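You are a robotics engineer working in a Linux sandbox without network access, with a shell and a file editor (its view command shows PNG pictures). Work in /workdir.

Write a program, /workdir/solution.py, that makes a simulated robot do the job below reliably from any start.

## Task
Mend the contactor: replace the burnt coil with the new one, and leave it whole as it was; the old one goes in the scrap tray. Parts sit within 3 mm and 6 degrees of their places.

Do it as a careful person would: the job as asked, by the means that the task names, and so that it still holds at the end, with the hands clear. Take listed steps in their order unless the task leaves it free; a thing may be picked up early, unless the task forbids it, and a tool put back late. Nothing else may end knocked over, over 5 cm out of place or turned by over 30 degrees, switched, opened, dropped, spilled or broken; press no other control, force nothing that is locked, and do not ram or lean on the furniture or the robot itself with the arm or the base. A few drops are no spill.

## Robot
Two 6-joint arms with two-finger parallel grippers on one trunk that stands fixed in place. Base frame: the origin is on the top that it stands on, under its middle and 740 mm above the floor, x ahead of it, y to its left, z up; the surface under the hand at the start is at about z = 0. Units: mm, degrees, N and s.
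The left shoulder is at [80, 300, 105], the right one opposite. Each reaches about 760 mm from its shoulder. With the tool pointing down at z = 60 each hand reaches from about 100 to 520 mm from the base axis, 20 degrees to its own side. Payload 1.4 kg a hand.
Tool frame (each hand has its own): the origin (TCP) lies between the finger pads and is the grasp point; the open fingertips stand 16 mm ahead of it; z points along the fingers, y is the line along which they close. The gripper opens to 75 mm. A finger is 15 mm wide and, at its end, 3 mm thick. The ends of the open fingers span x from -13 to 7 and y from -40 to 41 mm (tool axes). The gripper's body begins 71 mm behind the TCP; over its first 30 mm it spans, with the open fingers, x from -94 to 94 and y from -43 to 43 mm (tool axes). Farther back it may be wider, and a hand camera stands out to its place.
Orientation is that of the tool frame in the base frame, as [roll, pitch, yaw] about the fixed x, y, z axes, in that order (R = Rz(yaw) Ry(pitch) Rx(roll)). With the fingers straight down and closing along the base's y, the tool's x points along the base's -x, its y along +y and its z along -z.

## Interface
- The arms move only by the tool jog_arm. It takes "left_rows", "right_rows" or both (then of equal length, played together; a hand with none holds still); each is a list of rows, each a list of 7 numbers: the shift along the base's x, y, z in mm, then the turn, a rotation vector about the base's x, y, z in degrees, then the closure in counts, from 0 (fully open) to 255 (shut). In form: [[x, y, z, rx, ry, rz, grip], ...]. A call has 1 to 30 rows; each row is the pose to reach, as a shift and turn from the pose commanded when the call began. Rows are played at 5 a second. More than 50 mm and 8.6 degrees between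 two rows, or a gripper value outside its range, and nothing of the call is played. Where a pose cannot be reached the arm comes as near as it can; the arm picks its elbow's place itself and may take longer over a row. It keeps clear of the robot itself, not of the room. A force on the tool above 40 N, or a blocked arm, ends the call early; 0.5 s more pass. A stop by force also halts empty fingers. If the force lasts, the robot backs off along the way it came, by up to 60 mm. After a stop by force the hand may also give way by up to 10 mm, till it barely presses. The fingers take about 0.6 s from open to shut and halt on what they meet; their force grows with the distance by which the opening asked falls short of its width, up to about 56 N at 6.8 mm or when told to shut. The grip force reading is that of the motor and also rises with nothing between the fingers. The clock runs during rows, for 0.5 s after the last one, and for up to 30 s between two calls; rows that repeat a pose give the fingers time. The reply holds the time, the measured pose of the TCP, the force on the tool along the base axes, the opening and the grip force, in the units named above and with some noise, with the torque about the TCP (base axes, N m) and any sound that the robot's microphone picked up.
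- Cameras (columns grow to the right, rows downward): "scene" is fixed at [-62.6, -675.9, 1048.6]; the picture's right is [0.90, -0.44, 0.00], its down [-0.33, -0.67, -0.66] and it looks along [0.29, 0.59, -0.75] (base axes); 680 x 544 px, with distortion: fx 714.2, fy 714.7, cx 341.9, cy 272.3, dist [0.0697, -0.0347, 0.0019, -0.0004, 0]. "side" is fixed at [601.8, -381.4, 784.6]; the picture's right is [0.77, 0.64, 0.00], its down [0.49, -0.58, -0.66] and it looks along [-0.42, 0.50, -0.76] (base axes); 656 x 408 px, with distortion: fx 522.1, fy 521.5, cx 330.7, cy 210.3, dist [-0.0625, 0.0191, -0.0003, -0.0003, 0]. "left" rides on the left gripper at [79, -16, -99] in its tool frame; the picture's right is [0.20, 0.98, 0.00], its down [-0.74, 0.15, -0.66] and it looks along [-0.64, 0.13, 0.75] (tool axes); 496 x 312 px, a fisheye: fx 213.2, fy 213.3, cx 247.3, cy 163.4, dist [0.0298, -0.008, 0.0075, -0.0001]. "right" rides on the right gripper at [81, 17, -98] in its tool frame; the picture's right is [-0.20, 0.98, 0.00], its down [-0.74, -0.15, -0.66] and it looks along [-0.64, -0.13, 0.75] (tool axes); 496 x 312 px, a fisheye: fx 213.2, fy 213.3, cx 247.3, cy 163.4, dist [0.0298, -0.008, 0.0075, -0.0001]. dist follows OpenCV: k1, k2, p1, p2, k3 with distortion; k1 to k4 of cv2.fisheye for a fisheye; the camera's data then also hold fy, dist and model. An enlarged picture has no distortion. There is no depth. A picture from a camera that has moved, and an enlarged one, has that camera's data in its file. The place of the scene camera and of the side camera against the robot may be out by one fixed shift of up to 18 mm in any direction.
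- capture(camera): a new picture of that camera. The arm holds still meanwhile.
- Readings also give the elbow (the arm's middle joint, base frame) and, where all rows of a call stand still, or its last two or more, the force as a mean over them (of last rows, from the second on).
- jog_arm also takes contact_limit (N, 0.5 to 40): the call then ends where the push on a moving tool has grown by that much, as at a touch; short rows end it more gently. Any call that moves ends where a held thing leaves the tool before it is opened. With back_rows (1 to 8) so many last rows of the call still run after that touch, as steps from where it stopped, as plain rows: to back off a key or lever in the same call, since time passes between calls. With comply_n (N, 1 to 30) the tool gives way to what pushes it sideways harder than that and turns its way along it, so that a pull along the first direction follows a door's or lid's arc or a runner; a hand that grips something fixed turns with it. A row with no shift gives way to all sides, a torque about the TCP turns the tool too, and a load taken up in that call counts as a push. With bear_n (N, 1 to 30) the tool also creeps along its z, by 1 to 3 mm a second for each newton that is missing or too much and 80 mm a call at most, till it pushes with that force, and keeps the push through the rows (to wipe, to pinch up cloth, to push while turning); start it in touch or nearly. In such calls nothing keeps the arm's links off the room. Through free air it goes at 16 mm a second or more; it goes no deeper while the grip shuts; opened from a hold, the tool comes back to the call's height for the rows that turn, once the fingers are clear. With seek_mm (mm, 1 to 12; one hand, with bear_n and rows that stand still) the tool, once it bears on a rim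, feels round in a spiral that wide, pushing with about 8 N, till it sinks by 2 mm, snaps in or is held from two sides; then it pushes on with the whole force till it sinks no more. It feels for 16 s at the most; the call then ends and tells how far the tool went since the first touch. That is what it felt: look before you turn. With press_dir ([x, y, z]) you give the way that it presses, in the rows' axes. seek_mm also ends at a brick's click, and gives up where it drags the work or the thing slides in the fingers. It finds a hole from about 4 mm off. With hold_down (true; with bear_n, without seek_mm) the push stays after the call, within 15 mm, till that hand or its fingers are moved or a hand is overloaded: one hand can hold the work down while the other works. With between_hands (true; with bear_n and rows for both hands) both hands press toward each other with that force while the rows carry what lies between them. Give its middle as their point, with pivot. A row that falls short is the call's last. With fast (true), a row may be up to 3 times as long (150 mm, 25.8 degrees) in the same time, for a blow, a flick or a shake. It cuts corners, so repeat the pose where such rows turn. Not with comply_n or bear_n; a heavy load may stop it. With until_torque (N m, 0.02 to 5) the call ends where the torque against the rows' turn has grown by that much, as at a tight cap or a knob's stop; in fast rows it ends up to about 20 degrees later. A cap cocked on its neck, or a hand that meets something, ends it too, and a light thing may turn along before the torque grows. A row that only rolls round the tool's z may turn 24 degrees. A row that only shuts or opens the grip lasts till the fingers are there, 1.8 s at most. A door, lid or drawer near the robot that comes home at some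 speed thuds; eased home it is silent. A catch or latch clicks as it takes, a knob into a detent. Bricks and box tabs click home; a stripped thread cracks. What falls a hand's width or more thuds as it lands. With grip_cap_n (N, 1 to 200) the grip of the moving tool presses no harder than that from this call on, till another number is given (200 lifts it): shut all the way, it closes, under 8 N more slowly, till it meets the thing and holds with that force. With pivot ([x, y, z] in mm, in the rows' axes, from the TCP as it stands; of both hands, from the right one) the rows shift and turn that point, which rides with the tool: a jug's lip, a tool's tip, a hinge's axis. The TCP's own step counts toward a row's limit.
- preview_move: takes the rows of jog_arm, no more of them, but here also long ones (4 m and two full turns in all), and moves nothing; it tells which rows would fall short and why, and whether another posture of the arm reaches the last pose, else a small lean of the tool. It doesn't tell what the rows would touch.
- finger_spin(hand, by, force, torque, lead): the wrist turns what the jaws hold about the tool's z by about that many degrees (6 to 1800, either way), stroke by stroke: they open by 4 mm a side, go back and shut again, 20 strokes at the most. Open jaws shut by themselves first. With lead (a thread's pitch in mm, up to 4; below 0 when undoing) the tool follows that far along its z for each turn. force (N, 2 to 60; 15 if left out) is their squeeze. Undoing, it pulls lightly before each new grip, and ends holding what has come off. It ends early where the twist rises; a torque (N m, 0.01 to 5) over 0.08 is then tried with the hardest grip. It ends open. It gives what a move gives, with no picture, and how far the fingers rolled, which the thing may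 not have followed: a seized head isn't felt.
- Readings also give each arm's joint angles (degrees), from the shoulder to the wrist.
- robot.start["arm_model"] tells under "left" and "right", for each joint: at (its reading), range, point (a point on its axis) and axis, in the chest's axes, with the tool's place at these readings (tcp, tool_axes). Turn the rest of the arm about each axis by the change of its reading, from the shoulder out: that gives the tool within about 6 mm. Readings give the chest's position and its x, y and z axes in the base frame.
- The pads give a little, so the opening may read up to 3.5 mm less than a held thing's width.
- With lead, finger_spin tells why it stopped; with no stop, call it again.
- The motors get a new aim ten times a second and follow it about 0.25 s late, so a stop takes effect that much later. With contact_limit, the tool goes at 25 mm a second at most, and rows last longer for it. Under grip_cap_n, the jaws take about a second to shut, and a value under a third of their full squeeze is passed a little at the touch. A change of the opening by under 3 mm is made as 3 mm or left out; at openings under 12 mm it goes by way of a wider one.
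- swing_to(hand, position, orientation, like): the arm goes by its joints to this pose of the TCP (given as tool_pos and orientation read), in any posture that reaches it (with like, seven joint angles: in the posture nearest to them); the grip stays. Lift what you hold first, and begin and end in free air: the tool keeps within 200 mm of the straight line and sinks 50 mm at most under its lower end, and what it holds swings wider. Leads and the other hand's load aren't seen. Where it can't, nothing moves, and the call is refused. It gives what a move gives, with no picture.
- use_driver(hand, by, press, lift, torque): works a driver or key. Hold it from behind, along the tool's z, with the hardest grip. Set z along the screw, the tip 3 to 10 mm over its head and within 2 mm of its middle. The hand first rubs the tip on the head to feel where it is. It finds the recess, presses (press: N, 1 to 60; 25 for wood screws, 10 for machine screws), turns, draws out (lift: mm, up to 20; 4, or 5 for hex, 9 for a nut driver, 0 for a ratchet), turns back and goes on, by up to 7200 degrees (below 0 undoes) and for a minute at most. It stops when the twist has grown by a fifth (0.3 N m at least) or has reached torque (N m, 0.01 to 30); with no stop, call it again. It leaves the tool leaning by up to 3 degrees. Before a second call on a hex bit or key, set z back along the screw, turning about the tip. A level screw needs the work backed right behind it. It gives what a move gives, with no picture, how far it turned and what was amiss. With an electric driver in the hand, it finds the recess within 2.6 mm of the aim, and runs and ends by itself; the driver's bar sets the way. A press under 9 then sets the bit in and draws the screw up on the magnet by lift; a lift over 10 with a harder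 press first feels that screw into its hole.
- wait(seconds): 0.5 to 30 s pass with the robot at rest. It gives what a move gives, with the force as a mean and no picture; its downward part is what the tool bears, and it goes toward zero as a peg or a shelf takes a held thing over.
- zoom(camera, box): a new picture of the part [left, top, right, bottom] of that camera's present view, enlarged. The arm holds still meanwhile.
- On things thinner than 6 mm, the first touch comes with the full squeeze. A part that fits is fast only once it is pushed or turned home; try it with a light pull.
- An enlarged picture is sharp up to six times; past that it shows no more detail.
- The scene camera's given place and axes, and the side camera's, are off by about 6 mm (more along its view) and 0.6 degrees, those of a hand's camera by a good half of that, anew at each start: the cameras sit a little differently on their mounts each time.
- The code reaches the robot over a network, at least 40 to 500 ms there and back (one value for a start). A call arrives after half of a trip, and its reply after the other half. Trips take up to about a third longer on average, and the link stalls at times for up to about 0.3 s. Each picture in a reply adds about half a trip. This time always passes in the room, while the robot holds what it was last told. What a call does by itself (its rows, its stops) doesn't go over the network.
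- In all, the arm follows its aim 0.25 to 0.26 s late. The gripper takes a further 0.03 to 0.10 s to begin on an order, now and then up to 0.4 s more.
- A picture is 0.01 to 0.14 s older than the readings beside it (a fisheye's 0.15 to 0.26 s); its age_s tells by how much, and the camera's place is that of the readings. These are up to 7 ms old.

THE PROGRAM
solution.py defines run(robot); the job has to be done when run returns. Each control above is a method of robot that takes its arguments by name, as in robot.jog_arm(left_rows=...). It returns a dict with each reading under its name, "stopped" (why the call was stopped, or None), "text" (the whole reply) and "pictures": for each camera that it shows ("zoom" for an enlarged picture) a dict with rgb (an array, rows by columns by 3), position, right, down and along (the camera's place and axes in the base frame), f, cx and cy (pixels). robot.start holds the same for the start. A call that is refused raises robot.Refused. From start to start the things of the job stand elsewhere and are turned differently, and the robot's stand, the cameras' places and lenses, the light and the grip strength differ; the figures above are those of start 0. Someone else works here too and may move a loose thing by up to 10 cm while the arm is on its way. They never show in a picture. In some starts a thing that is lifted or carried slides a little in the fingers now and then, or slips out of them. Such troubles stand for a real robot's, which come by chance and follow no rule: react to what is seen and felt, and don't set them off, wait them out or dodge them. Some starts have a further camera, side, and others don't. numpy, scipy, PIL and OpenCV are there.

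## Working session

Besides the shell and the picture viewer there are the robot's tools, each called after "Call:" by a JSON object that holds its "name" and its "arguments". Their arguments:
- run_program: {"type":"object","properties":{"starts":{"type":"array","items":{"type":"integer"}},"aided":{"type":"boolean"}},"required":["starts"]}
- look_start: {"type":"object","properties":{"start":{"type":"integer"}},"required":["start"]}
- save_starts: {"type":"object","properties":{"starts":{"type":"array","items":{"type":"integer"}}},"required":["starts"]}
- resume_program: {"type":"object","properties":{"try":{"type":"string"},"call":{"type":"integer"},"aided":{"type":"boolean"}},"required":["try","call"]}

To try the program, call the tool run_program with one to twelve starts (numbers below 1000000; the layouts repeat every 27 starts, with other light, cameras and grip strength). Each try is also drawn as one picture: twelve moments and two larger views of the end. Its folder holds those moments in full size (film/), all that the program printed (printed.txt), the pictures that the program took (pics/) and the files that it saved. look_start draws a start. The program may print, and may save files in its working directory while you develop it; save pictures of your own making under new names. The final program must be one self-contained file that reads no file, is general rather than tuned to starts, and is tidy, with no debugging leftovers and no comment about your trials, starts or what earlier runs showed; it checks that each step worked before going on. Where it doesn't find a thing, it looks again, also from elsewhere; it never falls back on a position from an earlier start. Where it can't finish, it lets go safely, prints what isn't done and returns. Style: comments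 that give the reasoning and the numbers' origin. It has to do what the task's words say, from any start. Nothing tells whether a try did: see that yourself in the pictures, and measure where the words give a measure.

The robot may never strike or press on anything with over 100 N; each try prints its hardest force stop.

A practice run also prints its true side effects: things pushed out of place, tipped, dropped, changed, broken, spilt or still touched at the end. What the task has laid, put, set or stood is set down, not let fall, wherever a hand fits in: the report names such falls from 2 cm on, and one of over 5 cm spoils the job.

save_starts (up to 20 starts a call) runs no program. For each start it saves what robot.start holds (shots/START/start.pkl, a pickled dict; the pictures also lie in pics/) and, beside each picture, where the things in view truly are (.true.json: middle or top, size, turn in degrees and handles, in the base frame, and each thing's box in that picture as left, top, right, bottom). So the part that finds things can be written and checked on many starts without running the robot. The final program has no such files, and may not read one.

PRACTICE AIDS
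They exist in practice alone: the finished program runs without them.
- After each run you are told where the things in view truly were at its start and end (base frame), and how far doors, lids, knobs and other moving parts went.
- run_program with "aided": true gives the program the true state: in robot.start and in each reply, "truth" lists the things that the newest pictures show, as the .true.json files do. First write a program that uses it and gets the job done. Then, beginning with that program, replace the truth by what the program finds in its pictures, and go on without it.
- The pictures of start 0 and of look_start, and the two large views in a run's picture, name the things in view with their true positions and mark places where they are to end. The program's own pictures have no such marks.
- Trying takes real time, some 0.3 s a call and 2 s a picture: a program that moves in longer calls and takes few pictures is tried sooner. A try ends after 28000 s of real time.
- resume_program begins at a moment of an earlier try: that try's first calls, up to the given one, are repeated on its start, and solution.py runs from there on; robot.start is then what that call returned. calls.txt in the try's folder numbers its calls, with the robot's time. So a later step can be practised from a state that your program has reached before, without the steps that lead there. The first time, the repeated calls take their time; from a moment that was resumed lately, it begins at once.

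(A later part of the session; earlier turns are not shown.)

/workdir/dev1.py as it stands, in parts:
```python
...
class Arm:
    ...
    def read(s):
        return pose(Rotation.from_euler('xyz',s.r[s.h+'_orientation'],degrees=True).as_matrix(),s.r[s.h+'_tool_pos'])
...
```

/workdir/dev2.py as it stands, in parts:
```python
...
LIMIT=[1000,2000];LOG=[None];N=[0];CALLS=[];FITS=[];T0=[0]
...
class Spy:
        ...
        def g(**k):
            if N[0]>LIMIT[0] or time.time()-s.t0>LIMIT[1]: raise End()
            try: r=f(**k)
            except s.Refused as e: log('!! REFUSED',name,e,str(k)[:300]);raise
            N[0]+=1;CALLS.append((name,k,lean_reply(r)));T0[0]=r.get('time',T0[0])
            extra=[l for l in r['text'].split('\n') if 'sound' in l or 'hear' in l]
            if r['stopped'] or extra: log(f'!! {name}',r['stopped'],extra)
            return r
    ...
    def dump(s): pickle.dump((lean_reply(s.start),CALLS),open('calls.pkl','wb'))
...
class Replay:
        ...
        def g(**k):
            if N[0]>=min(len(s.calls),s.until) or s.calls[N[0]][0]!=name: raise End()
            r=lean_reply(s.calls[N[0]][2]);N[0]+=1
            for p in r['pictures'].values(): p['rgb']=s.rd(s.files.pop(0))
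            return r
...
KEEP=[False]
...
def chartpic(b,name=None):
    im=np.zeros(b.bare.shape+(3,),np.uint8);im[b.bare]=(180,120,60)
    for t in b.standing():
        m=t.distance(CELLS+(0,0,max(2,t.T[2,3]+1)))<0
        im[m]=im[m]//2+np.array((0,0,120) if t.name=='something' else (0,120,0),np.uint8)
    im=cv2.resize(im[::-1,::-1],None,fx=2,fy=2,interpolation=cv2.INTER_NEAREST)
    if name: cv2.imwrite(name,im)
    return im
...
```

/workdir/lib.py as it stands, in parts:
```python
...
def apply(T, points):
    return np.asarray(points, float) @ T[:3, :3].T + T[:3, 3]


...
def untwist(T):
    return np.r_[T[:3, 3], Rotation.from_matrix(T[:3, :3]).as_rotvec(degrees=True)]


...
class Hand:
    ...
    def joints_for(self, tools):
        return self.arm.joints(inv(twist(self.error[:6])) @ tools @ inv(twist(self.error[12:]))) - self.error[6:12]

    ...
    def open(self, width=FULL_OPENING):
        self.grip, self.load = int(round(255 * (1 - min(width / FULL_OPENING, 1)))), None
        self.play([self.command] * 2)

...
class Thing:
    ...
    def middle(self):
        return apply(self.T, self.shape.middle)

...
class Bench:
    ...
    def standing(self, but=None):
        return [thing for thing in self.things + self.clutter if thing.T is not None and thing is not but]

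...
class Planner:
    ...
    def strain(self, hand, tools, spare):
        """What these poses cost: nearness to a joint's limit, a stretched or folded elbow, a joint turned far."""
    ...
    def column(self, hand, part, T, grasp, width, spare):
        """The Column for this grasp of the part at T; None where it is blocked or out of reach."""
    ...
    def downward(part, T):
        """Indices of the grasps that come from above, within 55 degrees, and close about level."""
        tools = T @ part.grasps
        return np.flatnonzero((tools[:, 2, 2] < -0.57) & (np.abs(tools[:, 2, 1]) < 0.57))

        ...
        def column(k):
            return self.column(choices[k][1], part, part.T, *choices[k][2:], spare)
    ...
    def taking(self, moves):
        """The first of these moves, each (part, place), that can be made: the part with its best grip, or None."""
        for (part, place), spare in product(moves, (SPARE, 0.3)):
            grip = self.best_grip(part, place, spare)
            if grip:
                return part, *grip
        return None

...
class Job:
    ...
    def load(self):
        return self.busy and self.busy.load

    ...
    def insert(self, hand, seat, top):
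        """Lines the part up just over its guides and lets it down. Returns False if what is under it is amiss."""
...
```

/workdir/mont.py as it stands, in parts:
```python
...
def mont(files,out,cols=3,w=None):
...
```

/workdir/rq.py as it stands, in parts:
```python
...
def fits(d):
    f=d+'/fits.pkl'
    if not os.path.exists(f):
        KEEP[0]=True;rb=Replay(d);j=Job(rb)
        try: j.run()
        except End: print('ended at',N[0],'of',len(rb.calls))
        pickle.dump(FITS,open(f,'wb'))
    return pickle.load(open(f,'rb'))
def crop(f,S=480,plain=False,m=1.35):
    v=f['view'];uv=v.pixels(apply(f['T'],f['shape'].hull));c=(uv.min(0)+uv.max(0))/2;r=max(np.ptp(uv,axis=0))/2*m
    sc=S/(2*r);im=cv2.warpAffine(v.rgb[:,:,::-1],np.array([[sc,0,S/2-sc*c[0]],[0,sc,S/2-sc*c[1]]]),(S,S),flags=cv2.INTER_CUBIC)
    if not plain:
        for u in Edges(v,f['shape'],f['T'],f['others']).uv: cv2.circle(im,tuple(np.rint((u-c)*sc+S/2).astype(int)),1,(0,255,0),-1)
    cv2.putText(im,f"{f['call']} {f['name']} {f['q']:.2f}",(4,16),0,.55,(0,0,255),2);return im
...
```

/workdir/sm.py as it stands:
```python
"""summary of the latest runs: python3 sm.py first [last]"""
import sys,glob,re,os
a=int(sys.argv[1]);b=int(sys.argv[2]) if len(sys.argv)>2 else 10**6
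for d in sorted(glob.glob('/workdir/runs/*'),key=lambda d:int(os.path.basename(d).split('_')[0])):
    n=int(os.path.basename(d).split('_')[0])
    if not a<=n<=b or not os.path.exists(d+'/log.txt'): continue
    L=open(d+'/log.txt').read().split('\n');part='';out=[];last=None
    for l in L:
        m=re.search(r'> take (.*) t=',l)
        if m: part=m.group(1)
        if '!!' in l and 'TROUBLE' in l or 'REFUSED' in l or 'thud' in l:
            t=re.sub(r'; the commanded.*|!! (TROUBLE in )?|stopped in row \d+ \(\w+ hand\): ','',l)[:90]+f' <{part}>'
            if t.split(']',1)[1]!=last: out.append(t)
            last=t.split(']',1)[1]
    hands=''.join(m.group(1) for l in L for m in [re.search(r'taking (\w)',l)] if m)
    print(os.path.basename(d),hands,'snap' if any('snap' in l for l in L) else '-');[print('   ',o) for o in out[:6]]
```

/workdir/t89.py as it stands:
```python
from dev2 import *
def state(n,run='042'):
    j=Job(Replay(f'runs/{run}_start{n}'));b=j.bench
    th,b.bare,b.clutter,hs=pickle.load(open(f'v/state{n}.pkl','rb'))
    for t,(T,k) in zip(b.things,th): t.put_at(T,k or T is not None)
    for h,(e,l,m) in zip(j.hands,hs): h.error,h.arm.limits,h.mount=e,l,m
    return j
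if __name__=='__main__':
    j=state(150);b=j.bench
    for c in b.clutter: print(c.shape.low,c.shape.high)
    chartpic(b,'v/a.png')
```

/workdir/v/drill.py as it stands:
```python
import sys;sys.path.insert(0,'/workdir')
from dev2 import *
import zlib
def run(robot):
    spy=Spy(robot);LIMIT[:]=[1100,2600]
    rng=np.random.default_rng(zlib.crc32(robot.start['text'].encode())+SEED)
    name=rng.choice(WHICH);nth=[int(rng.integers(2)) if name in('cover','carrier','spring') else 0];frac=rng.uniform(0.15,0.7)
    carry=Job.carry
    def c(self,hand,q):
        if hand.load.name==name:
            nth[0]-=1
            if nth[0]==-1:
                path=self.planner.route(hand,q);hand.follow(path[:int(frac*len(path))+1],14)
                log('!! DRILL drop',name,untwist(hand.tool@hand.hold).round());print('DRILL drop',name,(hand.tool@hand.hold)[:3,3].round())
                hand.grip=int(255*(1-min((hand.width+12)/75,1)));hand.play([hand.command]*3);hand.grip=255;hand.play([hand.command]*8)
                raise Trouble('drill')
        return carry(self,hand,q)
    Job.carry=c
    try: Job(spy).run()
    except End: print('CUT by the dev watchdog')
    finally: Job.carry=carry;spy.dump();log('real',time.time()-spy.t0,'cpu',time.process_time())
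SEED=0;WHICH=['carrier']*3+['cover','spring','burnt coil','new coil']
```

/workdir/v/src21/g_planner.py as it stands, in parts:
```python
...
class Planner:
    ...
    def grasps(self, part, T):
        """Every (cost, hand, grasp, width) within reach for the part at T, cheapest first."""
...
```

Call:
{"name": "run_program", "arguments": {"starts": [173,174,175,176,177,178,179,180,181,189,190,191]}}

```text
start 173: the program ran to its end; ended at 715 s after 400 calls; force stops 0; side effects: none; picture: runs/043_start173/film.png
truly, at the start (base frame, mm): new coil middle [270.0, 220.0, 16.0], turned 146.0 degrees; contactor cover middle [300.0, -20.0, 69.0], turned -90.0 degrees; scrap tray top [358.0, -297.0, 3.0], turned -118.0 degrees; scrap tray middle [358.0, -297.0, 18.0], turned -118.0 degrees; leaflet middle [563.0, 49.0, 133.0], turned -95.0 degrees; green coil middle [150.0, -480.0, 25.0], turned 9.0 degrees
truly, at the end (base frame, mm): new coil middle [301.0, -19.0, 36.0], turned 90.0 degrees; return spring middle [301.0, -19.0, 58.0], turned -88.0 degrees; contact carrier middle [301.0, -21.0, 79.0], turned -90.0 degrees; contactor cover middle [300.0, -20.0, 69.0], turned -90.0 degrees; burnt coil middle [356.0, -295.0, 20.0], turned -119.0 degrees; scrap tray top [358.0, -297.0, 3.0], turned -118.0 degrees; green coil middle [150.0, -480.0, 25.0], turned 9.0 degrees; scrap tray middle [358.0, -297.0, 18.0], turned -118.0 degrees
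DRILL drop burnt coil [ 350. -215.   77.]
The contactor is mended, and the burnt coil is in the scrap tray.

start 174: the program ran to its end; ended at 753 s after 442 calls; force stops 0; side effects: none; picture: runs/043_start174/film.png
truly, at the start (base frame, mm): new coil middle [324.0, 111.0, 16.0], turned 159.0 degrees; contactor cover middle [300.0, -20.0, 69.0], turned -90.0 degrees; scrap tray top [243.0, -325.0, 3.0], turned -105.0 degrees; scrap tray middle [243.0, -325.0, 18.0], turned -105.0 degrees; leaflet middle [541.0, -9.0, 133.0], turned -92.0 degrees; green coil middle [150.0, -480.0, 25.0], turned 9.0 degrees
truly, at the end (base frame, mm): contact carrier middle [299.0, -20.0, 79.0], turned -89.0 degrees; contactor cover middle [300.0, -20.0, 69.0], turned -89.0 degrees; burnt coil middle [243.0, -324.0, 20.0], turned -178.0 degrees; scrap tray top [243.0, -325.0, 3.0], turned -105.0 degrees; green coil middle [150.0, -480.0, 25.0], turned 9.0 degrees; scrap tray middle [243.0, -325.0, 18.0], turned -105.0 degrees
DRILL drop new coil [285.  28.  82.]
The contactor is mended, and the burnt coil is in the scrap tray.

start 175: the program ran to its end; ended at 1031 s after 586 calls; force stops 0; side effects: none; picture: runs/043_start175/film.png
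truly, at the start (base frame, mm): new coil middle [437.0, 80.0, 16.0], turned 6.0 degrees; contactor cover middle [350.0, 80.0, 69.0], turned -90.0 degrees; scrap tray top [298.0, -142.0, 3.0], turned -67.0 degrees; scrap tray middle [298.0, -142.0, 18.0], turned -67.0 degrees; green coil middle [200.0, -380.0, 25.0], turned 9.0 degrees; leaflet middle [615.0, 168.0, 133.0], turned -91.0 degrees
truly, at the end (base frame, mm): new coil middle [351.0, 79.0, 36.0], turned -90.0 degrees; contactor cover middle [350.0, 80.0, 69.0], turned -90.0 degrees; burnt coil middle [287.0, -120.0, 20.0], turned -61.0 degrees; scrap tray top [300.0, -148.0, 3.0], turned -68.0 degrees; green coil middle [200.0, -380.0, 25.0], turned 9.0 degrees; scrap tray middle [300.0, -148.0, 18.0], turned -68.0 degrees
DRILL drop burnt coil [324.  -1.  80.]
The contactor is mended, and the burnt coil is in the scrap tray.

start 176: the program ran to its end; ended at 819 s after 446 calls; force stops 0; side effects: none; picture: runs/043_start176/film.png
truly, at the start (base frame, mm): new coil middle [324.0, 183.0, 16.0], turned -94.0 degrees; contactor cover middle [350.0, 30.0, 69.0], turned -90.0 degrees; scrap tray top [279.0, -242.0, 3.0], turned -80.0 degrees; scrap tray middle [279.0, -242.0, 18.0], turned -80.0 degrees; leaflet middle [584.0, 129.0, 133.0], turned -104.0 degrees; green coil middle [200.0, -430.0, 25.0], turned 9.0 degrees
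truly, at the end (base frame, mm): new coil middle [351.0, 31.0, 36.0], turned -90.0 degrees; return spring middle [352.0, 31.0, 58.0], turned -92.0 degrees; contact carrier middle [350.0, 31.0, 79.0], turned -90.0 degrees; contactor cover middle [350.0, 30.0, 69.0], turned -90.0 degrees; burnt coil middle [276.0, -241.0, 20.0], turned -59.0 degrees; scrap tray top [279.0, -242.0, 3.0], turned -80.0 degrees; green coil middle [200.0, -430.0, 25.0], turned 9.0 degrees; scrap tray middle [279.0, -242.0, 18.0], turned -80.0 degrees
DRILL drop burnt coil [325. -74.  89.]
The contactor is mended, and the burnt coil is in the scrap tray.

start 177: the program ran to its end; ended at 601 s after 366 calls; force stops 0; side effects: none; picture: runs/043_start177/film.png
truly, at the start (base frame, mm): new coil middle [273.0, 35.0, 16.0], turned 122.0 degrees; contactor cover middle [350.0, -70.0, 69.0], turned -90.0 degrees; scrap tray top [317.0, -212.0, 3.0], turned -88.0 degrees; scrap tray middle [317.0, -212.0, 18.0], turned -88.0 degrees; leaflet middle [589.0, -162.0, 133.0], turned -86.0 degrees; green coil middle [200.0, -530.0, 25.0], turned 9.0 degrees
truly, at the end (base frame, mm): new coil middle [351.0, -69.0, 36.0], turned 90.0 degrees; contactor cover middle [350.0, -70.0, 69.0], turned -90.0 degrees; burnt coil middle [316.0, -213.0, 20.0], turned -58.0 degrees; scrap tray top [317.0, -212.0, 3.0], turned -88.0 degrees; green coil middle [200.0, -530.0, 25.0], turned 9.0 degrees; scrap tray middle [317.0, -212.0, 18.0], turned -88.0 degrees
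DRILL drop new coil [320. -24.  85.]
The contactor is mended, and the burnt coil is in the scrap tray.

start 178: the program ran to its end; ended at 669 s after 384 calls; force stops 0; side effects: none; picture: runs/043_start178/film.png
truly, at the start (base frame, mm): new coil middle [357.0, 138.0, 16.0], turned -105.0 degrees; contactor cover middle [350.0, -20.0, 69.0], turned -90.0 degrees; scrap tray top [464.0, -321.0, 3.0], turned -126.0 degrees; scrap tray middle [464.0, -321.0, 18.0], turned -126.0 degrees; leaflet middle [540.0, 108.0, 133.0], turned -85.0 degrees; green coil middle [200.0, -480.0, 25.0], turned 9.0 degrees
truly, at the end (base frame, mm): new coil middle [351.0, -19.0, 36.0], turned -90.0 degrees; return spring middle [351.0, -19.0, 58.0], turned -90.0 degrees; contact carrier middle [350.0, -20.0, 79.0], turned -90.0 degrees; contactor cover middle [350.0, -20.0, 69.0], turned -90.0 degrees; burnt coil middle [465.0, -322.0, 20.0], turned -29.0 degrees; scrap tray top [464.0, -321.0, 3.0], turned -126.0 degrees; green coil middle [200.0, -480.0, 25.0], turned 9.0 degrees; scrap tray middle [464.0, -321.0, 18.0], turned -126.0 degrees
The contactor is mended, and the burnt coil is in the scrap tray.

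start 179: the program ran to its end; ended at 1435 s after 720 calls; force stops 0; side effects: none; picture: runs/043_start179/film.png
truly, at the start (base frame, mm): new coil middle [322.0, 100.0, 16.0], turned 112.0 degrees; contactor cover middle [350.0, -20.0, 69.0], turned -90.0 degrees; scrap tray top [311.0, -299.0, 3.0], turned -69.0 degrees; scrap tray middle [311.0, -299.0, 18.0], turned -69.0 degrees; leaflet middle [532.0, 43.0, 133.0], turned -93.0 degrees; green coil middle [200.0, -480.0, 25.0], turned 9.0 degrees
truly, at the end (base frame, mm): new coil middle [349.0, -19.0, 36.0], turned 90.0 degrees; contactor cover middle [350.0, -20.0, 69.0], turned -90.0 degrees; burnt coil middle [308.0, -298.0, 20.0], turned -89.0 degrees; scrap tray top [311.0, -299.0, 3.0], turned -69.0 degrees; green coil middle [200.0, -480.0, 25.0], turned 9.0 degrees; scrap tray middle [311.0, -299.0, 18.0], turned -69.0 degrees
DRILL drop burnt coil [ 357. -143.   64.]
The contactor is mended, and the burnt coil is in the scrap tray.

start 180: the program ran to its end; ended at 1019 s after 541 calls; force stops 0; side effects: none; picture: runs/043_start180/film.png
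truly, at the start (base frame, mm): new coil middle [369.0, 79.0, 16.0], turned -155.0 degrees; contactor cover middle [350.0, -20.0, 69.0], turned -90.0 degrees; scrap tray top [312.0, -243.0, 3.0], turned -56.0 degrees; scrap tray middle [312.0, -243.0, 18.0], turned -56.0 degrees; leaflet middle [606.0, -134.0, 133.0], turned -92.0 degrees; green coil middle [200.0, -480.0, 25.0], turned 9.0 degrees
truly, at the end (base frame, mm): new coil middle [351.0, -19.0, 36.0], turned -90.0 degrees; contactor cover middle [350.0, -20.0, 69.0], turned -90.0 degrees; burnt coil middle [311.0, -243.0, 20.0], turned -62.0 degrees; scrap tray top [312.0, -243.0, 3.0], turned -56.0 degrees; green coil middle [200.0, -480.0, 25.0], turned 9.0 degrees; scrap tray middle [312.0, -243.0, 18.0], turned -56.0 degrees
DRILL drop cover [389. 132.  80.]
The contactor is mended, and the burnt coil is in the scrap tray.

start 181: the program ran to its end; ended at 817 s after 434 calls; force stops 0; side effects: none; picture: runs/043_start181/film.png
truly, at the start (base frame, mm): new coil middle [221.0, 170.0, 16.0], turned -17.0 degrees; contactor cover middle [300.0, 80.0, 69.0], turned -90.0 degrees; scrap tray top [339.0, -93.0, 3.0], turned -74.0 degrees; scrap tray middle [339.0, -93.0, 18.0], turned -74.0 degrees; green coil middle [150.0, -380.0, 25.0], turned 9.0 degrees; leaflet middle [526.0, 46.0, 133.0], turned -91.0 degrees
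truly, at the end (base frame, mm): new coil middle [301.0, 79.0, 36.0], turned -90.0 degrees; return spring middle [301.0, 80.0, 58.0], turned -88.0 degrees; contactor cover middle [300.0, 80.0, 69.0], turned -90.0 degrees; burnt coil middle [337.0, -89.0, 20.0], turned -147.0 degrees; scrap tray top [339.0, -93.0, 3.0], turned -74.0 degrees; green coil middle [150.0, -380.0, 25.0], turned 9.0 degrees; scrap tray middle [339.0, -93.0, 18.0], turned -74.0 degrees
DRILL drop spring [269.  -2.  80.]
The contactor is mended, and the burnt coil is in the scrap tray.

start 189: the program ran to its end; ended at 889 s after 461 calls; force stops 0; side effects: none; picture: runs/043_start189/film.png
truly, at the start (base frame, mm): new coil middle [371.0, 173.0, 16.0], turned 78.0 degrees; contactor cover middle [300.0, 80.0, 69.0], turned -90.0 degrees; scrap tray top [285.0, -127.0, 3.0], turned -109.0 degrees; scrap tray middle [285.0, -127.0, 18.0], turned -109.0 degrees; leaflet middle [567.0, 107.0, 133.0], turned -88.0 degrees; green coil middle [150.0, -380.0, 25.0], turned 9.0 degrees
truly, at the end (base frame, mm): new coil middle [301.0, 79.0, 36.0], turned -90.0 degrees; return spring middle [301.0, 79.0, 58.0], turned -71.0 degrees; contact carrier middle [300.0, 79.0, 79.0], turned -90.0 degrees; contactor cover middle [300.0, 80.0, 69.0], turned -90.0 degrees; burnt coil middle [286.0, -126.0, 20.0], turned -149.0 degrees; scrap tray top [285.0, -127.0, 3.0], turned -109.0 degrees; green coil middle [150.0, -380.0, 25.0], turned 9.0 degrees; scrap tray middle [285.0, -127.0, 18.0], turned -109.0 degrees
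DRILL drop carrier [326. 156.  90.]
The contactor is mended, and the burnt coil is in the scrap tray.

start 190: the program ran to its end; ended at 854 s after 435 calls; force stops 0; side effects: none; picture: runs/043_start190/film.png
truly, at the start (base frame, mm): new coil middle [133.0, -31.0, 16.0], turned 52.0 degrees; contactor cover middle [250.0, -20.0, 69.0], turned -90.0 degrees; scrap tray top [269.0, -176.0, 3.0], turned -88.0 degrees; scrap tray middle [269.0, -176.0, 18.0], turned -88.0 degrees; leaflet middle [485.0, -103.0, 133.0], turned -88.0 degrees; green coil middle [100.0, -480.0, 25.0], turned 9.0 degrees
truly, at the end (base frame, mm): new coil middle [251.0, -21.0, 36.0], turned -90.0 degrees; contact carrier middle [249.0, -21.0, 79.0], turned -90.0 degrees; contactor cover middle [250.0, -20.0, 69.0], turned -90.0 degrees; burnt coil middle [269.0, -178.0, 20.0], turned -61.0 degrees; scrap tray top [269.0, -176.0, 3.0], turned -88.0 degrees; green coil middle [100.0, -480.0, 25.0], turned 9.0 degrees; scrap tray middle [269.0, -176.0, 18.0], turned -88.0 degrees
DRILL drop carrier [331. 117.  90.]
The contactor is mended, and the burnt coil is in the scrap tray.

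start 191: the program ran to its end; ended at 866 s after 499 calls; force stops 0; side effects: none; picture: runs/043_start191/film.png
truly, at the start (base frame, mm): new coil middle [449.0, 88.0, 16.0], turned 144.0 degrees; contactor cover middle [350.0, 80.0, 69.0], turned -90.0 degrees; scrap tray top [263.0, -184.0, 3.0], turned -90.0 degrees; scrap tray middle [263.0, -184.0, 18.0], turned -90.0 degrees; green coil middle [200.0, -380.0, 25.0], turned 9.0 degrees; leaflet middle [603.0, 7.0, 133.0], turned -90.0 degrees
truly, at the end (base frame, mm): new coil middle [351.0, 79.0, 36.0], turned 90.0 degrees; contact carrier middle [350.0, 80.0, 79.0], turned -90.0 degrees; contactor cover middle [350.0, 80.0, 69.0], turned -90.0 degrees; burnt coil middle [265.0, -183.0, 20.0], turned -150.0 degrees; scrap tray top [263.0, -184.0, 3.0], turned -90.0 degrees; green coil middle [200.0, -380.0, 25.0], turned 9.0 degrees; scrap tray middle [263.0, -184.0, 18.0], turned -90.0 degrees
DRILL drop carrier [393. 212. 115.]
The contactor is mended, and the burnt coil is in the scrap tray.
```

```bash
cd /workdir && python3 sm.py 43; for n in 179 175 180; do echo "## $n"; sed -n '/DRILL/,$p' runs/043_start$n/log.txt | grep 'taking\|leaving\|!!\|> find\|shov\|way_round\|> unload' | cut -c1-130 | head -42; tail -1 runs/043_start$n/log.txt; done
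```

```text
043_start180 lrrrlrrllr snap
    [72] put: drill <cover table>
043_start177 rrrrrrrrr snap
    [181] put: drill <new coil seat>
043_start179 rrrrrrrrrlrrr snap
    [151] put: drill <burnt coil tray>
043_start189 lllllllllllll snap
    [101] put: drill <carrier table>
043_start190 rlrrrlllllr snap
    [255] jog_arm None ['heard: thud'] <carrier seat>
    [256] put: drill <carrier seat>
043_start178 rrrrlrlrrr snap
    [150] put: the held thing left the tool <burnt coil tray>
043_start191 lllllllllll snap
    [254] jog_arm None ['heard: thud'] <carrier seat>
    [255] put: drill <carrier seat>
043_start174 rlrrrrrrrrlr snap
    [218] put: drill <new coil seat>
    [245] carry: the held thing left the tool <new coil seat>
043_start173 lrrrrrrrrl snap
    [157] put: drill <burnt coil tray>
043_start181 llllrrlllll snap
    [292] put: drill <spring seat>
043_start175 llllrrrrrlrllrll snap
    [155] put: drill <burnt coil tray>
    [172] nudge: something is in the hand's way <burnt coil tray>
    [446] jog_arm the held thing left the tool <carrier seat>
    [446] carry: the held thing left the tool <carrier seat>
043_start176 llllrrlllrll snap
    [159] put: drill <burnt coil tray>
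## 179
[149] !! DRILL drop burnt coil [ 357. -143.   64.   -0.    1.   -0.]
[151] !! TROUBLE in put: drill
[154] > find burnt coil t=317.4
[158] > way_round burnt coil tray t=317.4
[158] > find scrap tray t=317.4
[160] > find new coil t=317.4
[162] > find spring t=317.4
[164] > find carrier t=317.4
[167] > find cover t=317.4
[186]   taking right spring q=[ 30.  15. 110.  48.  97.  36.] grasp=[ -5.   0.  22.   0. -10.   0.] w=30 (30, 15, 50)
[201]   leaving table [ 286. -164.    0.    0.    0.   30.] q=[ 31.   5. 123.  45.  92.   5.] hold=[-4.9  0.4 21.9 -0.4 -9.2 -4.1]
[216] > way_round burnt coil tray t=429.1
[216] > find scrap tray t=429.1
[218] > find new coil t=429.1
[220] > find spring t=429.1
[222] > find carrier t=429.1
[230] > find cover t=447.5
[246]   taking right spring q=[ 32.   8. 119.  50.  90.  -6.] grasp=[-5.  0. 23.  0. -5.  0.] w=30 (30, 15, 50)
[258]   leaving table [ 334. -164.    0.    0.    0.   60.] q=[ 29.  18. 107.  54.  89. -30.] hold=[-4.1  0.1 24.4 -0.2 -4.1 -0. ]
[273] > way_round burnt coil tray t=525.1
[273] > find scrap tray t=525.1
[277] > find new coil t=536.4
[282] > find spring t=547.5
[284] > find carrier t=547.5
[289] > find cover t=564.8
[305]   taking right spring q=[ 28.  14. 112.  48.  85. -37.] grasp=[ -5.   0.  22.   0. -10.   0.] w=30 (30, 15, 50)
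[317]   leaving table [ 286. -164.    0.    0.    0.   60.] q=[ 32.   5. 122.  47.  86. -28.] hold=[-3.9 -0.  24.3  0.2 -9.4  1.5]
[331] > way_round burnt coil tray t=642.4
[331] > find scrap tray t=642.4
[333] > find new coil t=642.4
[340] > find spring t=667.7
[342] > find carrier t=667.7
[348] > find cover t=688.2
[364]   taking right spring q=[ 33.  18. 109.  60.  92. -10.] grasp=[ -3.   1.  23.   1.   5. -15.] w=30 (30, 15, 50)
[378]   leaving table [ 238. -164.    0.    0.    0.   60.] q=[ 39.  10. 118.  59.  92.  -8.] hold=[ -3.5   0.8  24.3   0.2   5.2 
[393] > way_round burnt coil tray t=768.8
[393] > find scrap tray t=768.8
[395] > find new coil t=768.8
[402] > find spring t=792.8
[404] > find carrier t=792.8
[410] > find cover t=813.4
[426] > shove burnt coil t=849.6
[720] real 1456.5986585617065 cpu 195.058659373
## 175
[153] !! DRILL drop burnt coil [324.  -1.  80.   1.   3. -38.]
[155] !! TROUBLE in put: drill
[158] > find burnt coil t=284.5
[163]   taking right burnt coil q=[44. 35. 90. 68. 76. 42.] grasp=[   2.    0.   12.   -0. -160.   -0.] w=46 (45, 15, 66)
[172] !! TROUBLE in nudge: something is in the hand's way
[174]   taking right burnt coil q=[ 63.  35.  87.  70.  96. -27.] grasp=[  -0.   -2.   13. -119. -119.  -16.] w=38 (45, 15, 58)
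[186]   leaving table [ 358. -332.   31. -123. -131.   -0.] q=[-3. 33. 90. 70. 91. -6.] hold=[   0.    -2.4   12.1 -119.3 -118.5  
[203] > way_round burnt coil tray t=392.5
[203] > find scrap tray t=392.5
[205] > find new coil t=392.5
[211] > find spring t=406.6
[213] > find carrier t=406.6
[218] > find cover t=415.6
[234] > shove burnt coil t=445.6
[234]   shoving right q=[-27.  17. 112.  49.  64.   3.] at [ 344. -372.   25.] rise 30 by [17. 65.  0.]
[237] > find burnt coil t=452.5
[241]   taking right burnt coil q=[-11.  34.  94.  75.  95. -12.] grasp=[  -0.   -1.   12. -113. -113.  -25.] w=38 (45, 15, 58)
[254]   leaving table [ 360. -389.   31.  108.   -7.   -5.] q=[ -3.  15. 115.  52. 133.  96.] hold=[  -0.7   -0.2   14.2 -110.9 -1
[268]   taking right burnt coil q=[-42.  39.  91.  75.  57.  50.] grasp=[  0.   7.  18. -54. -54. -78.] w=38 (50, 15, 58)
[271] > find burnt coil t=515.4
[274]   taking right burnt coil q=[-39.  37.  95.  72.  57.  51.] grasp=[  0.   7.  20. -39. -39. -84.] w=38 (45, 10, 58)
[287]   leaving tray [ 283. -127.    5.   -0.   -0. -150.] q=[  15.   17.  117.   64.   40. -112.] hold=[  0.3   7.5  20.  -38.8 -
[304]   taking left new coil q=[ 32.  32.  86.  47. 103.  36.] grasp=[  0.   6.  24. -16. -16. -89.] w=38 (35, 25, 58)
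[318]   leaving table [382. -44.   0.   0.   0.  30.] q=[ 46.  38.  76.  47.  86. -13.] hold=[  0.    6.3  25.6 -15.4 -15.3 -89.3]
[333]   taking right new coil q=[ 40.  19. 106.  28.  92.   9.] grasp=[ -6.   0.  23.   0. -25.   0.] w=46 (35, 15, 66)
[351]   leaving seat [352.  78.  20.   0.   0.  -1.] q=[ 56.  38.  71.  54. 109.  55.] hold=[ -6.   -0.1  24.6  -0.3 -25.    0. ]
[388]   taking left spring q=[ 71.  12. 113.  39.  88.  -6.] grasp=[ -5.   3.  22.  -4. -15. -30.] w=30 (30, 15, 50)
[409]   leaving seat [352.  78.  48.   0.   0.  -1.] q=[37. 18. 96. 53. 92.  8.] hold=[ -4.9   2.5  21.   -4.  -13.9 -28.1]
[426]   taking left carrier q=[-18.  12. 112.  43.  95.  12.] grasp=[ -5.   0.  36.   0. -15.   0.] w=40 (45, 15, 60)
[445]   leaving seat [352.  78.  54.   0.   0.  -1.] q=[ 37.  17.  92.  59. 100.  36.] hold=[ -5.2   0.1  34.7   0.  -15.5   0.1]
[446] !! jog_arm stopped in row 27 (left hand): the held thing left the tool; the commanded pose is now the measured one ['heard: 
[446] !! TROUBLE in carry: stopped in row 27 (left hand): the held thing left the tool; the commanded pose is now the measured one
[449] > find carrier t=808.4
[455]   taking right carrier q=[ 53.  55.  54.  30. 112.  29.] grasp=[ 6.  0. 36.  0. 85.  0.] w=40 (65, 40, 60)
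[473]   leaving table [413. -80.  16. -17. -29. -58.] q=[13. 52. 71. 78. 40. 62.] hold=[ 6.9  0.2 34.7 -0.6 85.4  0.7]
[489] > find carrier t=893.4
[491]   taking left carrier q=[ 46.  41.  70.  45.  85. -12.] grasp=[ -6.   0.  35.   0. -25.   0.] w=40 (45, 15, 60)
[512]   leaving seat [352.  78.  54.   0.   0.  -1.] q=[ 41.  10. 102.  49. 106.  37.] hold=[ -6.5   0.   35.    0.  -25.1   0.3]
[543]   taking left cover q=[  7.   7. 112.  47.  93.   6.] grasp=[ -5.   0.  60.   0. -15.   0.] w=56 (60, 15, 75)
[554]   leaving seat [352.  78.  24.   0.   0.  -1.] q=[ 37.  17.  93.  58. 100.  35.] hold=[ -5.7  -0.1  61.    0.1 -15.1  -0.2]
[581] !! jog_arm None ['heard: snap']
[586] real 1164.0101325511932 cpu 152.469256948
## 180
[70] !! DRILL drop cover [389. 132.  80.   2.   6.  -7.]
[72] !! TROUBLE in put: drill
[75] > find cover t=163.1
[203]   taking right carrier q=[ 43.  26.  80.  64. 100.  42.] grasp=[ -5.   0.  36.   0. -15.   0.] w=40 (45, 30, 60)
[221]   leaving table [166.  76.   0.   0.   0.  60.] q=[74. 24. 94. 49. 93. 16.] hold=[ -5.1   0.   37.   -0.1 -14.8  -0.4]
[237]   taking right spring q=[43. 26. 85. 56. 93. 13.] grasp=[ -5.  -3.  22.   4. -15.  30.] w=30 (30, 25, 50)
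[251]   leaving table [ 406. -140.    0.    0.    0.    0.] q=[ 25.  20. 104.  43.  88.  -5.] hold=[ -5.6  -3.3  22.    4.3 -14.2 
[268]   taking right burnt coil q=[41. 35. 76. 66. 93. 41.] grasp=[-5.  0. 25.  0. -5.  0.] w=46 (35, 55, 66)
[280]   leaving tray [ 331. -241.    4.    0.    0.   30.] q=[ 14.   6. 120.  51.  89. -14.] hold=[-4.6  0.  25.6 -0.2 -5.4 -0.5]
[295]   taking left new coil q=[ 33.  17. 108.  37.  77. -27.] grasp=[  6.  -0.  24.  31.  -0. 177.] w=46 (35, 15, 66)
[313]   leaving seat [ 361.  -17.   20.   -0.   -0. -178.] q=[ 49.  28.  87.  49. 103.  51.] hold=[   5.6   -0.    24.6  -31.8    
[345]   taking right spring q=[ 25.  20. 104.  42.  89.  -4.] grasp=[ -5.  -3.  22.   4. -15.  30.] w=30 (30, 15, 50)
[366]   leaving seat [361. -17.  48.   0.   0.   2.] q=[43. 26. 84. 57. 93. 13.] hold=[ -4.5  -2.5  22.5   3.8 -14.4  29.6]
[391]   taking right carrier q=[74. 23. 95. 48. 93. 16.] grasp=[ -5.   0.  36.   0. -15.   0.] w=40 (45, 15, 60)
[402]   leaving seat [361. -17.  54.   0.   0.   2.] q=[ 44.  26.  79.  65. 101.  43.] hold=[ -5.4  -0.2  36.   -0.5 -15.3  -0.3]
[423]   taking left cover q=[ -4.  14. 114.  21.  52. -43.] grasp=[ 1.  0. 62.  0. 45.  0.] w=56 (70, 15, 75)
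[429]   taking left cover q=[ -4.  14. 114.  21.  52. -42.] grasp=[ -1.   0.  62. -69.   0. 166.] w=56 (70, 15, 75)
[444]   leaving table [286. 151.  20. -22.  22.  88.] q=[ 43.  12. 108.  71. 100. -44.] hold=[  -0.7   -0.1   62.    68.8    0.5 -
[460] > find cover t=887.9
[462]   taking right cover q=[ 59.  35.  76.  41.  68. -33.] grasp=[ -7.   0.  58.   0. -35.   0.] w=56 (60, 15, 75)
[499]   leaving seat [361. -17.  24.   0.   0.   2.] q=[ 50.  14. 101.  41. 116.  43.] hold=[ -5.5   0.5  59.7   0.3 -35.3   1.2]
[536] !! jog_arm None ['heard: snap']
[541] real 1081.205586194992 cpu 121.63678281
```

```bash
cd /workdir && python3 - <<'E'
s=open('v/drill.py').read()
s=s.replace("def run(robot):\n    spy=Spy(robot);LIMIT[:]=[1100,2600]\n","def hook(robot):\n").replace("    Job.carry=c\n","    Job.carry=c;return carry\ndef run(robot):\n    spy=Spy(robot);LIMIT[:]=[1100,2600];carry=hook(robot)\n")
open('v/drill.py','w').write(s)
E
cat > t94.py <<'E'
from dev2 import *
sys.path.insert(0,'v');import drill
d=sys.argv[1];KEEP[0]=len(sys.argv)>3
rb=Replay(d,until=int(sys.argv[2]));drill.hook(rb);j=Job(rb)
try: j.run()
except End: print('ended at',N[0])
b=j.bench
for t in b.standing(): print(t.name,t.known,untwist(t.T).round(),t.middle.round())
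pickle.dump(([(t.T,t.known) for t in b.things],b.bare,b.clutter,[(h.error,h.arm.limits,h.mount) for h in j.hands]),open(f'v/state{d[-3:]}.pkl','wb'))
chartpic(b,f'v/chart{d[-3:]}.png')
if KEEP[0]: pickle.dump([f for f in FITS if f['name']==sys.argv[3]],open(d+'/fits.pkl','wb'))
E
export OMP_NUM_THREADS=1 OPENBLAS_NUM_THREADS=1; (timeout 570 python3 t94.py runs/043_start175 234 > v/o1.txt 2>&1 &  timeout 570 python3 t94.py runs/043_start180 203 COVER > v/o2.txt 2>&1; wait); cat v/o1.txt v/o2.txt;  awk -F'[][]' '$2>=75 && $2<=204' runs/043_start180/log.txt | grep "fit COVER" | awk '{k=$1" "$3; if(!(k in m)||$4>m[k]){m[k]=$4;l[k]=$0}} END{for(k in l)print l[k]}' | sort -t'[' -k2 -n | cut -c1-110
```

```text
DRILL drop burnt coil [324.  -1.  80.]
ended at 234
base True [352.  78.   0.   0.   0.  -1.] [345.  78.  32.]
scrap tray True [ 293. -155.   -0.    1.   -0.  111.] [ 293. -155.   17.]
leaflet True [620. 177.   0.   0.   0.  -2.] [620. 177. 135.]
robot True [-1. -5.  0.  0.  0.  0.] [ 25.  -5. 450.]
burnt coil True [ 357. -331.   30. -124. -130.    1.] [ 356. -331.   15.]
new coil True [439.  75.  -0.  -0.   0.  95.] [439.  76.  15.]
spring True [163. -19.  -1.  -1.  -0. -48.] [163. -18.   9.]
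carrier True [377. 408.   0.  -0.   1.  30.] [377. 408.  25.]
cover True [377. 266.   0.  -0.   0.  -0.] [378. 266.  45.]
something True [0. 0. 0. 0. 0. 0.] [ 202. -388.   28.]
DRILL drop cover [389. 132.  80.]
ended at 203
base True [361. -17.   0.   0.   0.   2.] [353. -17.  32.]
scrap tray True [ 331. -241.   -1.   -0.   -0.  126.] [ 331. -241.   17.]
leaflet True [ 622. -128.    0.    0.    0.    0.] [ 622. -128.  135.]
robot True [8. 3. 0. 0. 0. 0.] [ 34.   3. 450.]
burnt coil True [361. -17.  20.   0.   0.   2.] [361. -17.  35.]
new coil True [374.  85.   1.   0.  -0. 117.] [374.  85.  16.]
spring True [361. -17.  48.   0.   0.   2.] [361. -17.  58.]
carrier True [361. -17.  54.   0.   0.   2.] [361. -17.  79.]
cover True [511. 211.  43. -39. -84. -39.] [482. 245.  43.]
something True [0. 0. 0. 0. 0. 0.] [ 230. -506.   28.]
something True [0. 0. 0. 0. 0. 0.] [ 226. -588.   28.]
[79]     fit COVER q=0.47 n=670 f=414 d=[-2.3 17.8 -2.3 -3.1 -0.5 21.7]
[80]     fit COVER q=0.39 n=655 f=414 d=[  9.8  -8.2  -2.8  17.5  -6.1 -11.4]
[102]     fit COVER q=0.48 n=737 f=619 d=[-1.6  1.7 -1.2 -0.9  0.6 -3.8]
[103]     fit COVER q=0.38 n=709 f=1270 d=[ 0.5  0.4  0.1  0.4 -0.4 -0.1]
[120]     fit COVER q=0.49 n=750 f=617 d=[ 4.   2.8 -1.4  0.8  0.4 10.6]
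[121]     fit COVER q=0.50 n=485 f=617 d=[ 2.2 17.4 -8.  17.3  1.2 -0.6]
[122]     fit COVER q=0.69 n=573 f=617 d=[ 2.   1.2  1.7  4.6 -4.2  0.8]
[123]     fit COVER q=0.47 n=587 f=1301 d=[-0.   0.8 -0.2  1.6 -0.2  2. ]
[162]     fit COVER q=0.44 n=734 f=672 d=[-3.3 -0.7 -1.2 -1.   0.6 11.2]
[165]     fit COVER q=0.31 n=941 f=464 d=[ -0.2 -10.3  -0.6  -0.1   0.   -3.8]
[181]     fit COVER q=0.15 n=948 f=507 d=[11.7 -5.2  3.1 -0.4 -0.1 11. ]
[186]     fit COVER q=0.23 n=1091 f=936 d=[ 8.4 -3.6  3.  -0.1 -0.1 35.1]
[200]     fit COVER q=0.47 n=735 f=671 d=[ 0.2  1.9 -1.4 -0.9  0.5 -3.7]
[201]     fit COVER q=0.51 n=753 f=671 d=[  1.4  -2.1  -3.1   6.    3.8 -14.2]
[202]     fit COVER q=1.00 n=797 f=671 d=[ 1.1  0.9 -0.6  2.1 -0.5 -0. ]
[203]     fit COVER q=0.98 n=767 f=1281 d=[-0.3  0.2 -0.4 -0.1  0.1 -0. ]
```

```bash
cd /workdir && python3 - <<'E'
from rq import *
F=pickle.load(open('runs/043_start180/fits.pkl','rb'));ims=[]
for c in (79,102,120,122,201,202):
    f=max([f for f in F if f['call']==c],key=lambda f:f['q']);ims.append(crop(f,400,m=1.7))
    print(c,[(round(g['q'],2),(g['view'].T@g['guess'])[2,:3].round(2).tolist(),apply(g['view'].T@g['guess'],COVER.middle).round().tolist()) for g in F if g['call']==c][:14])
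mont(ims,'v/a.png',3)
E
awk -F'[][]' '$2>=75 && $2<=204' runs/043_start180/log.txt | grep -c pick_out
cat > t95.py <<'E'
from t89 import *
j=state(175,'043');b=j.bench;part=b.old;P=j.planner
us=P.downward(part,part.T)
for h in j.hands:
    c=P.strain(h,part.T@part.grasps[us],0.3);ok=us[np.isfinite(c)]
    cols=[k for k in ok if P.column(h,part,part.T,part.grasps[k],part.widths[k],0.3)]
    print(h.name,len(us),len(ok),len(cols),[h.joints_for(part.T@part.grasps[k]).round().tolist() for k in cols[:3]])
for n in range(3):
    t=time.time();g=P.taking([(part,'tray')]);print(g and (g[1].name,g[3]),time.time()-t)
E
python3 t95.py
```

```text
79 [(np.float64(0.3), [-0.0, -0.0, 1.0], [455.0, 222.0, 45.0]), (np.float64(0.26), [0.0, 0.0, 1.0], [455.0, 222.0, 45.0]), (np.float64(0.26), [-0.0, -0.0, 1.0], [455.0, 222.0, 45.0]), (np.float64(0.25), [0.0, 0.0, 1.0], [455.0, 222.0, 45.0]), (np.float64(0.47), [-0.41, -0.09, 0.91], [457.0, 221.0, 60.0]), (np.float64(0.21), [-0.06, 0.36, 0.93], [444.0, 230.0, 54.0]), (np.float64(0.25), [-0.14, 0.36, 0.92], [453.0, 224.0, 57.0]), (np.float64(0.41), [-0.21, 0.34, 0.92], [454.0, 223.0, 59.0]), (np.float64(0.25), [-0.43, 0.05, 0.9], [449.0, 225.0, 60.0]), (np.float64(0.35), [0.24, -0.02, 0.97], [440.0, 231.0, 54.0]), (np.float64(0.42), [-0.43, -0.02, 0.9], [450.0, 225.0, 59.0]), (np.float64(0.35), [0.24, 0.06, 0.97], [447.0, 228.0, 55.0])]
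102 [(np.float64(0.48), [-0.0, -0.0, 1.0], [491.0, 236.0, 45.0]), (np.float64(0.48), [0.0, 0.0, 1.0], [491.0, 236.0, 45.0]), (np.float64(0.48), [-0.0, -0.0, 1.0], [489.0, 235.0, 45.0]), (np.float64(0.48), [0.0, 0.0, 1.0], [489.0, 235.0, 45.0])]
120 [(np.float64(0.39), [0.0, 0.0, 1.0], [492.0, 237.0, 45.0]), (np.float64(0.4), [-0.0, -0.0, 1.0], [492.0, 237.0, 45.0]), (np.float64(0.48), [0.0, 0.0, 1.0], [489.0, 233.0, 45.0]), (np.float64(0.49), [-0.0, -0.0, 1.0], [489.0, 233.0, 45.0])]
122 [(np.float64(0.37), [0.2, 0.19, 0.96], [481.0, 245.0, 58.0]), (np.float64(0.39), [0.15, 0.08, 0.99], [486.0, 245.0, 56.0]), (np.float64(0.55), [0.0, -0.0, -1.0], [477.0, 244.0, 44.0]), (np.float64(0.56), [-0.0, 0.0, -1.0], [477.0, 244.0, 44.0]), (np.float64(0.69), [1.0, 0.0, -0.0], [491.0, 232.0, 42.0]), (np.float64(0.61), [-1.0, -0.0, -0.0], [489.0, 230.0, 42.0]), (np.float64(0.62), [-1.0, -0.0, -0.0], [492.0, 233.0, 42.0]), (np.float64(0.54), [-0.7, -0.0, -0.72], [476.0, 247.0, 47.0]), (np.float64(0.6), [1.0, 0.0, -0.0], [494.0, 235.0, 42.0]), (np.float64(0.54), [0.7, 0.0, -0.72], [475.0, 246.0, 47.0])]
201 [(np.float64(0.39), [-0.01, 0.01, 1.0], [493.0, 231.0, 43.0]), (np.float64(0.38), [0.01, 0.01, 1.0], [496.0, 229.0, 41.0]), (np.float64(0.46), [-0.21, 0.34, 0.92], [484.0, 245.0, 59.0]), (np.float64(0.42), [-0.41, -0.09, 0.91], [478.0, 249.0, 60.0]), (np.float64(0.38), [-0.14, 0.36, 0.92], [485.0, 247.0, 57.0]), (np.float64(0.51), [-0.1, 0.02, 0.99], [492.0, 242.0, 49.0]), (np.float64(0.46), [-0.43, -0.02, 0.9], [483.0, 257.0, 59.0]), (np.float64(0.45), [0.22, 0.13, 0.97], [484.0, 245.0, 56.0]), (np.float64(0.31), [-0.1, 0.02, 0.99], [493.0, 247.0, 49.0]), (np.float64(0.29), [-0.06, 0.36, 0.93], [484.0, 246.0, 54.0])]
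202 [(np.float64(0.44), [-0.18, 0.09, 0.98], [492.0, 235.0, 45.0]), (np.float64(0.43), [-0.13, 0.08, 0.99], [490.0, 234.0, 46.0]), (np.float64(0.6), [1.0, 0.0, -0.0], [491.0, 234.0, 42.0]), (np.float64(0.54), [0.0, -0.0, -1.0], [478.0, 246.0, 45.0]), (np.float64(0.53), [-0.0, 0.0, -1.0], [478.0, 246.0, 45.0]), (np.float64(0.61), [-1.0, -0.0, -0.0], [491.0, 234.0, 42.0]), (np.float64(1.0), [1.0, -0.0, 0.0], [482.0, 246.0, 42.0]), (np.float64(1.0), [-1.0, 0.0, 0.0], [480.0, 244.0, 42.0]), (np.float64(0.57), [0.7, 0.0, -0.72], [474.0, 249.0, 47.0]), (np.float64(0.71), [-1.0, -0.0, -0.0], [496.0, 235.0, 42.0])]
23
left 90 0 0 []
right 90 52 0 []
None 0.8668746948242188
None 1.0197691917419434
None 0.9115889072418213
```

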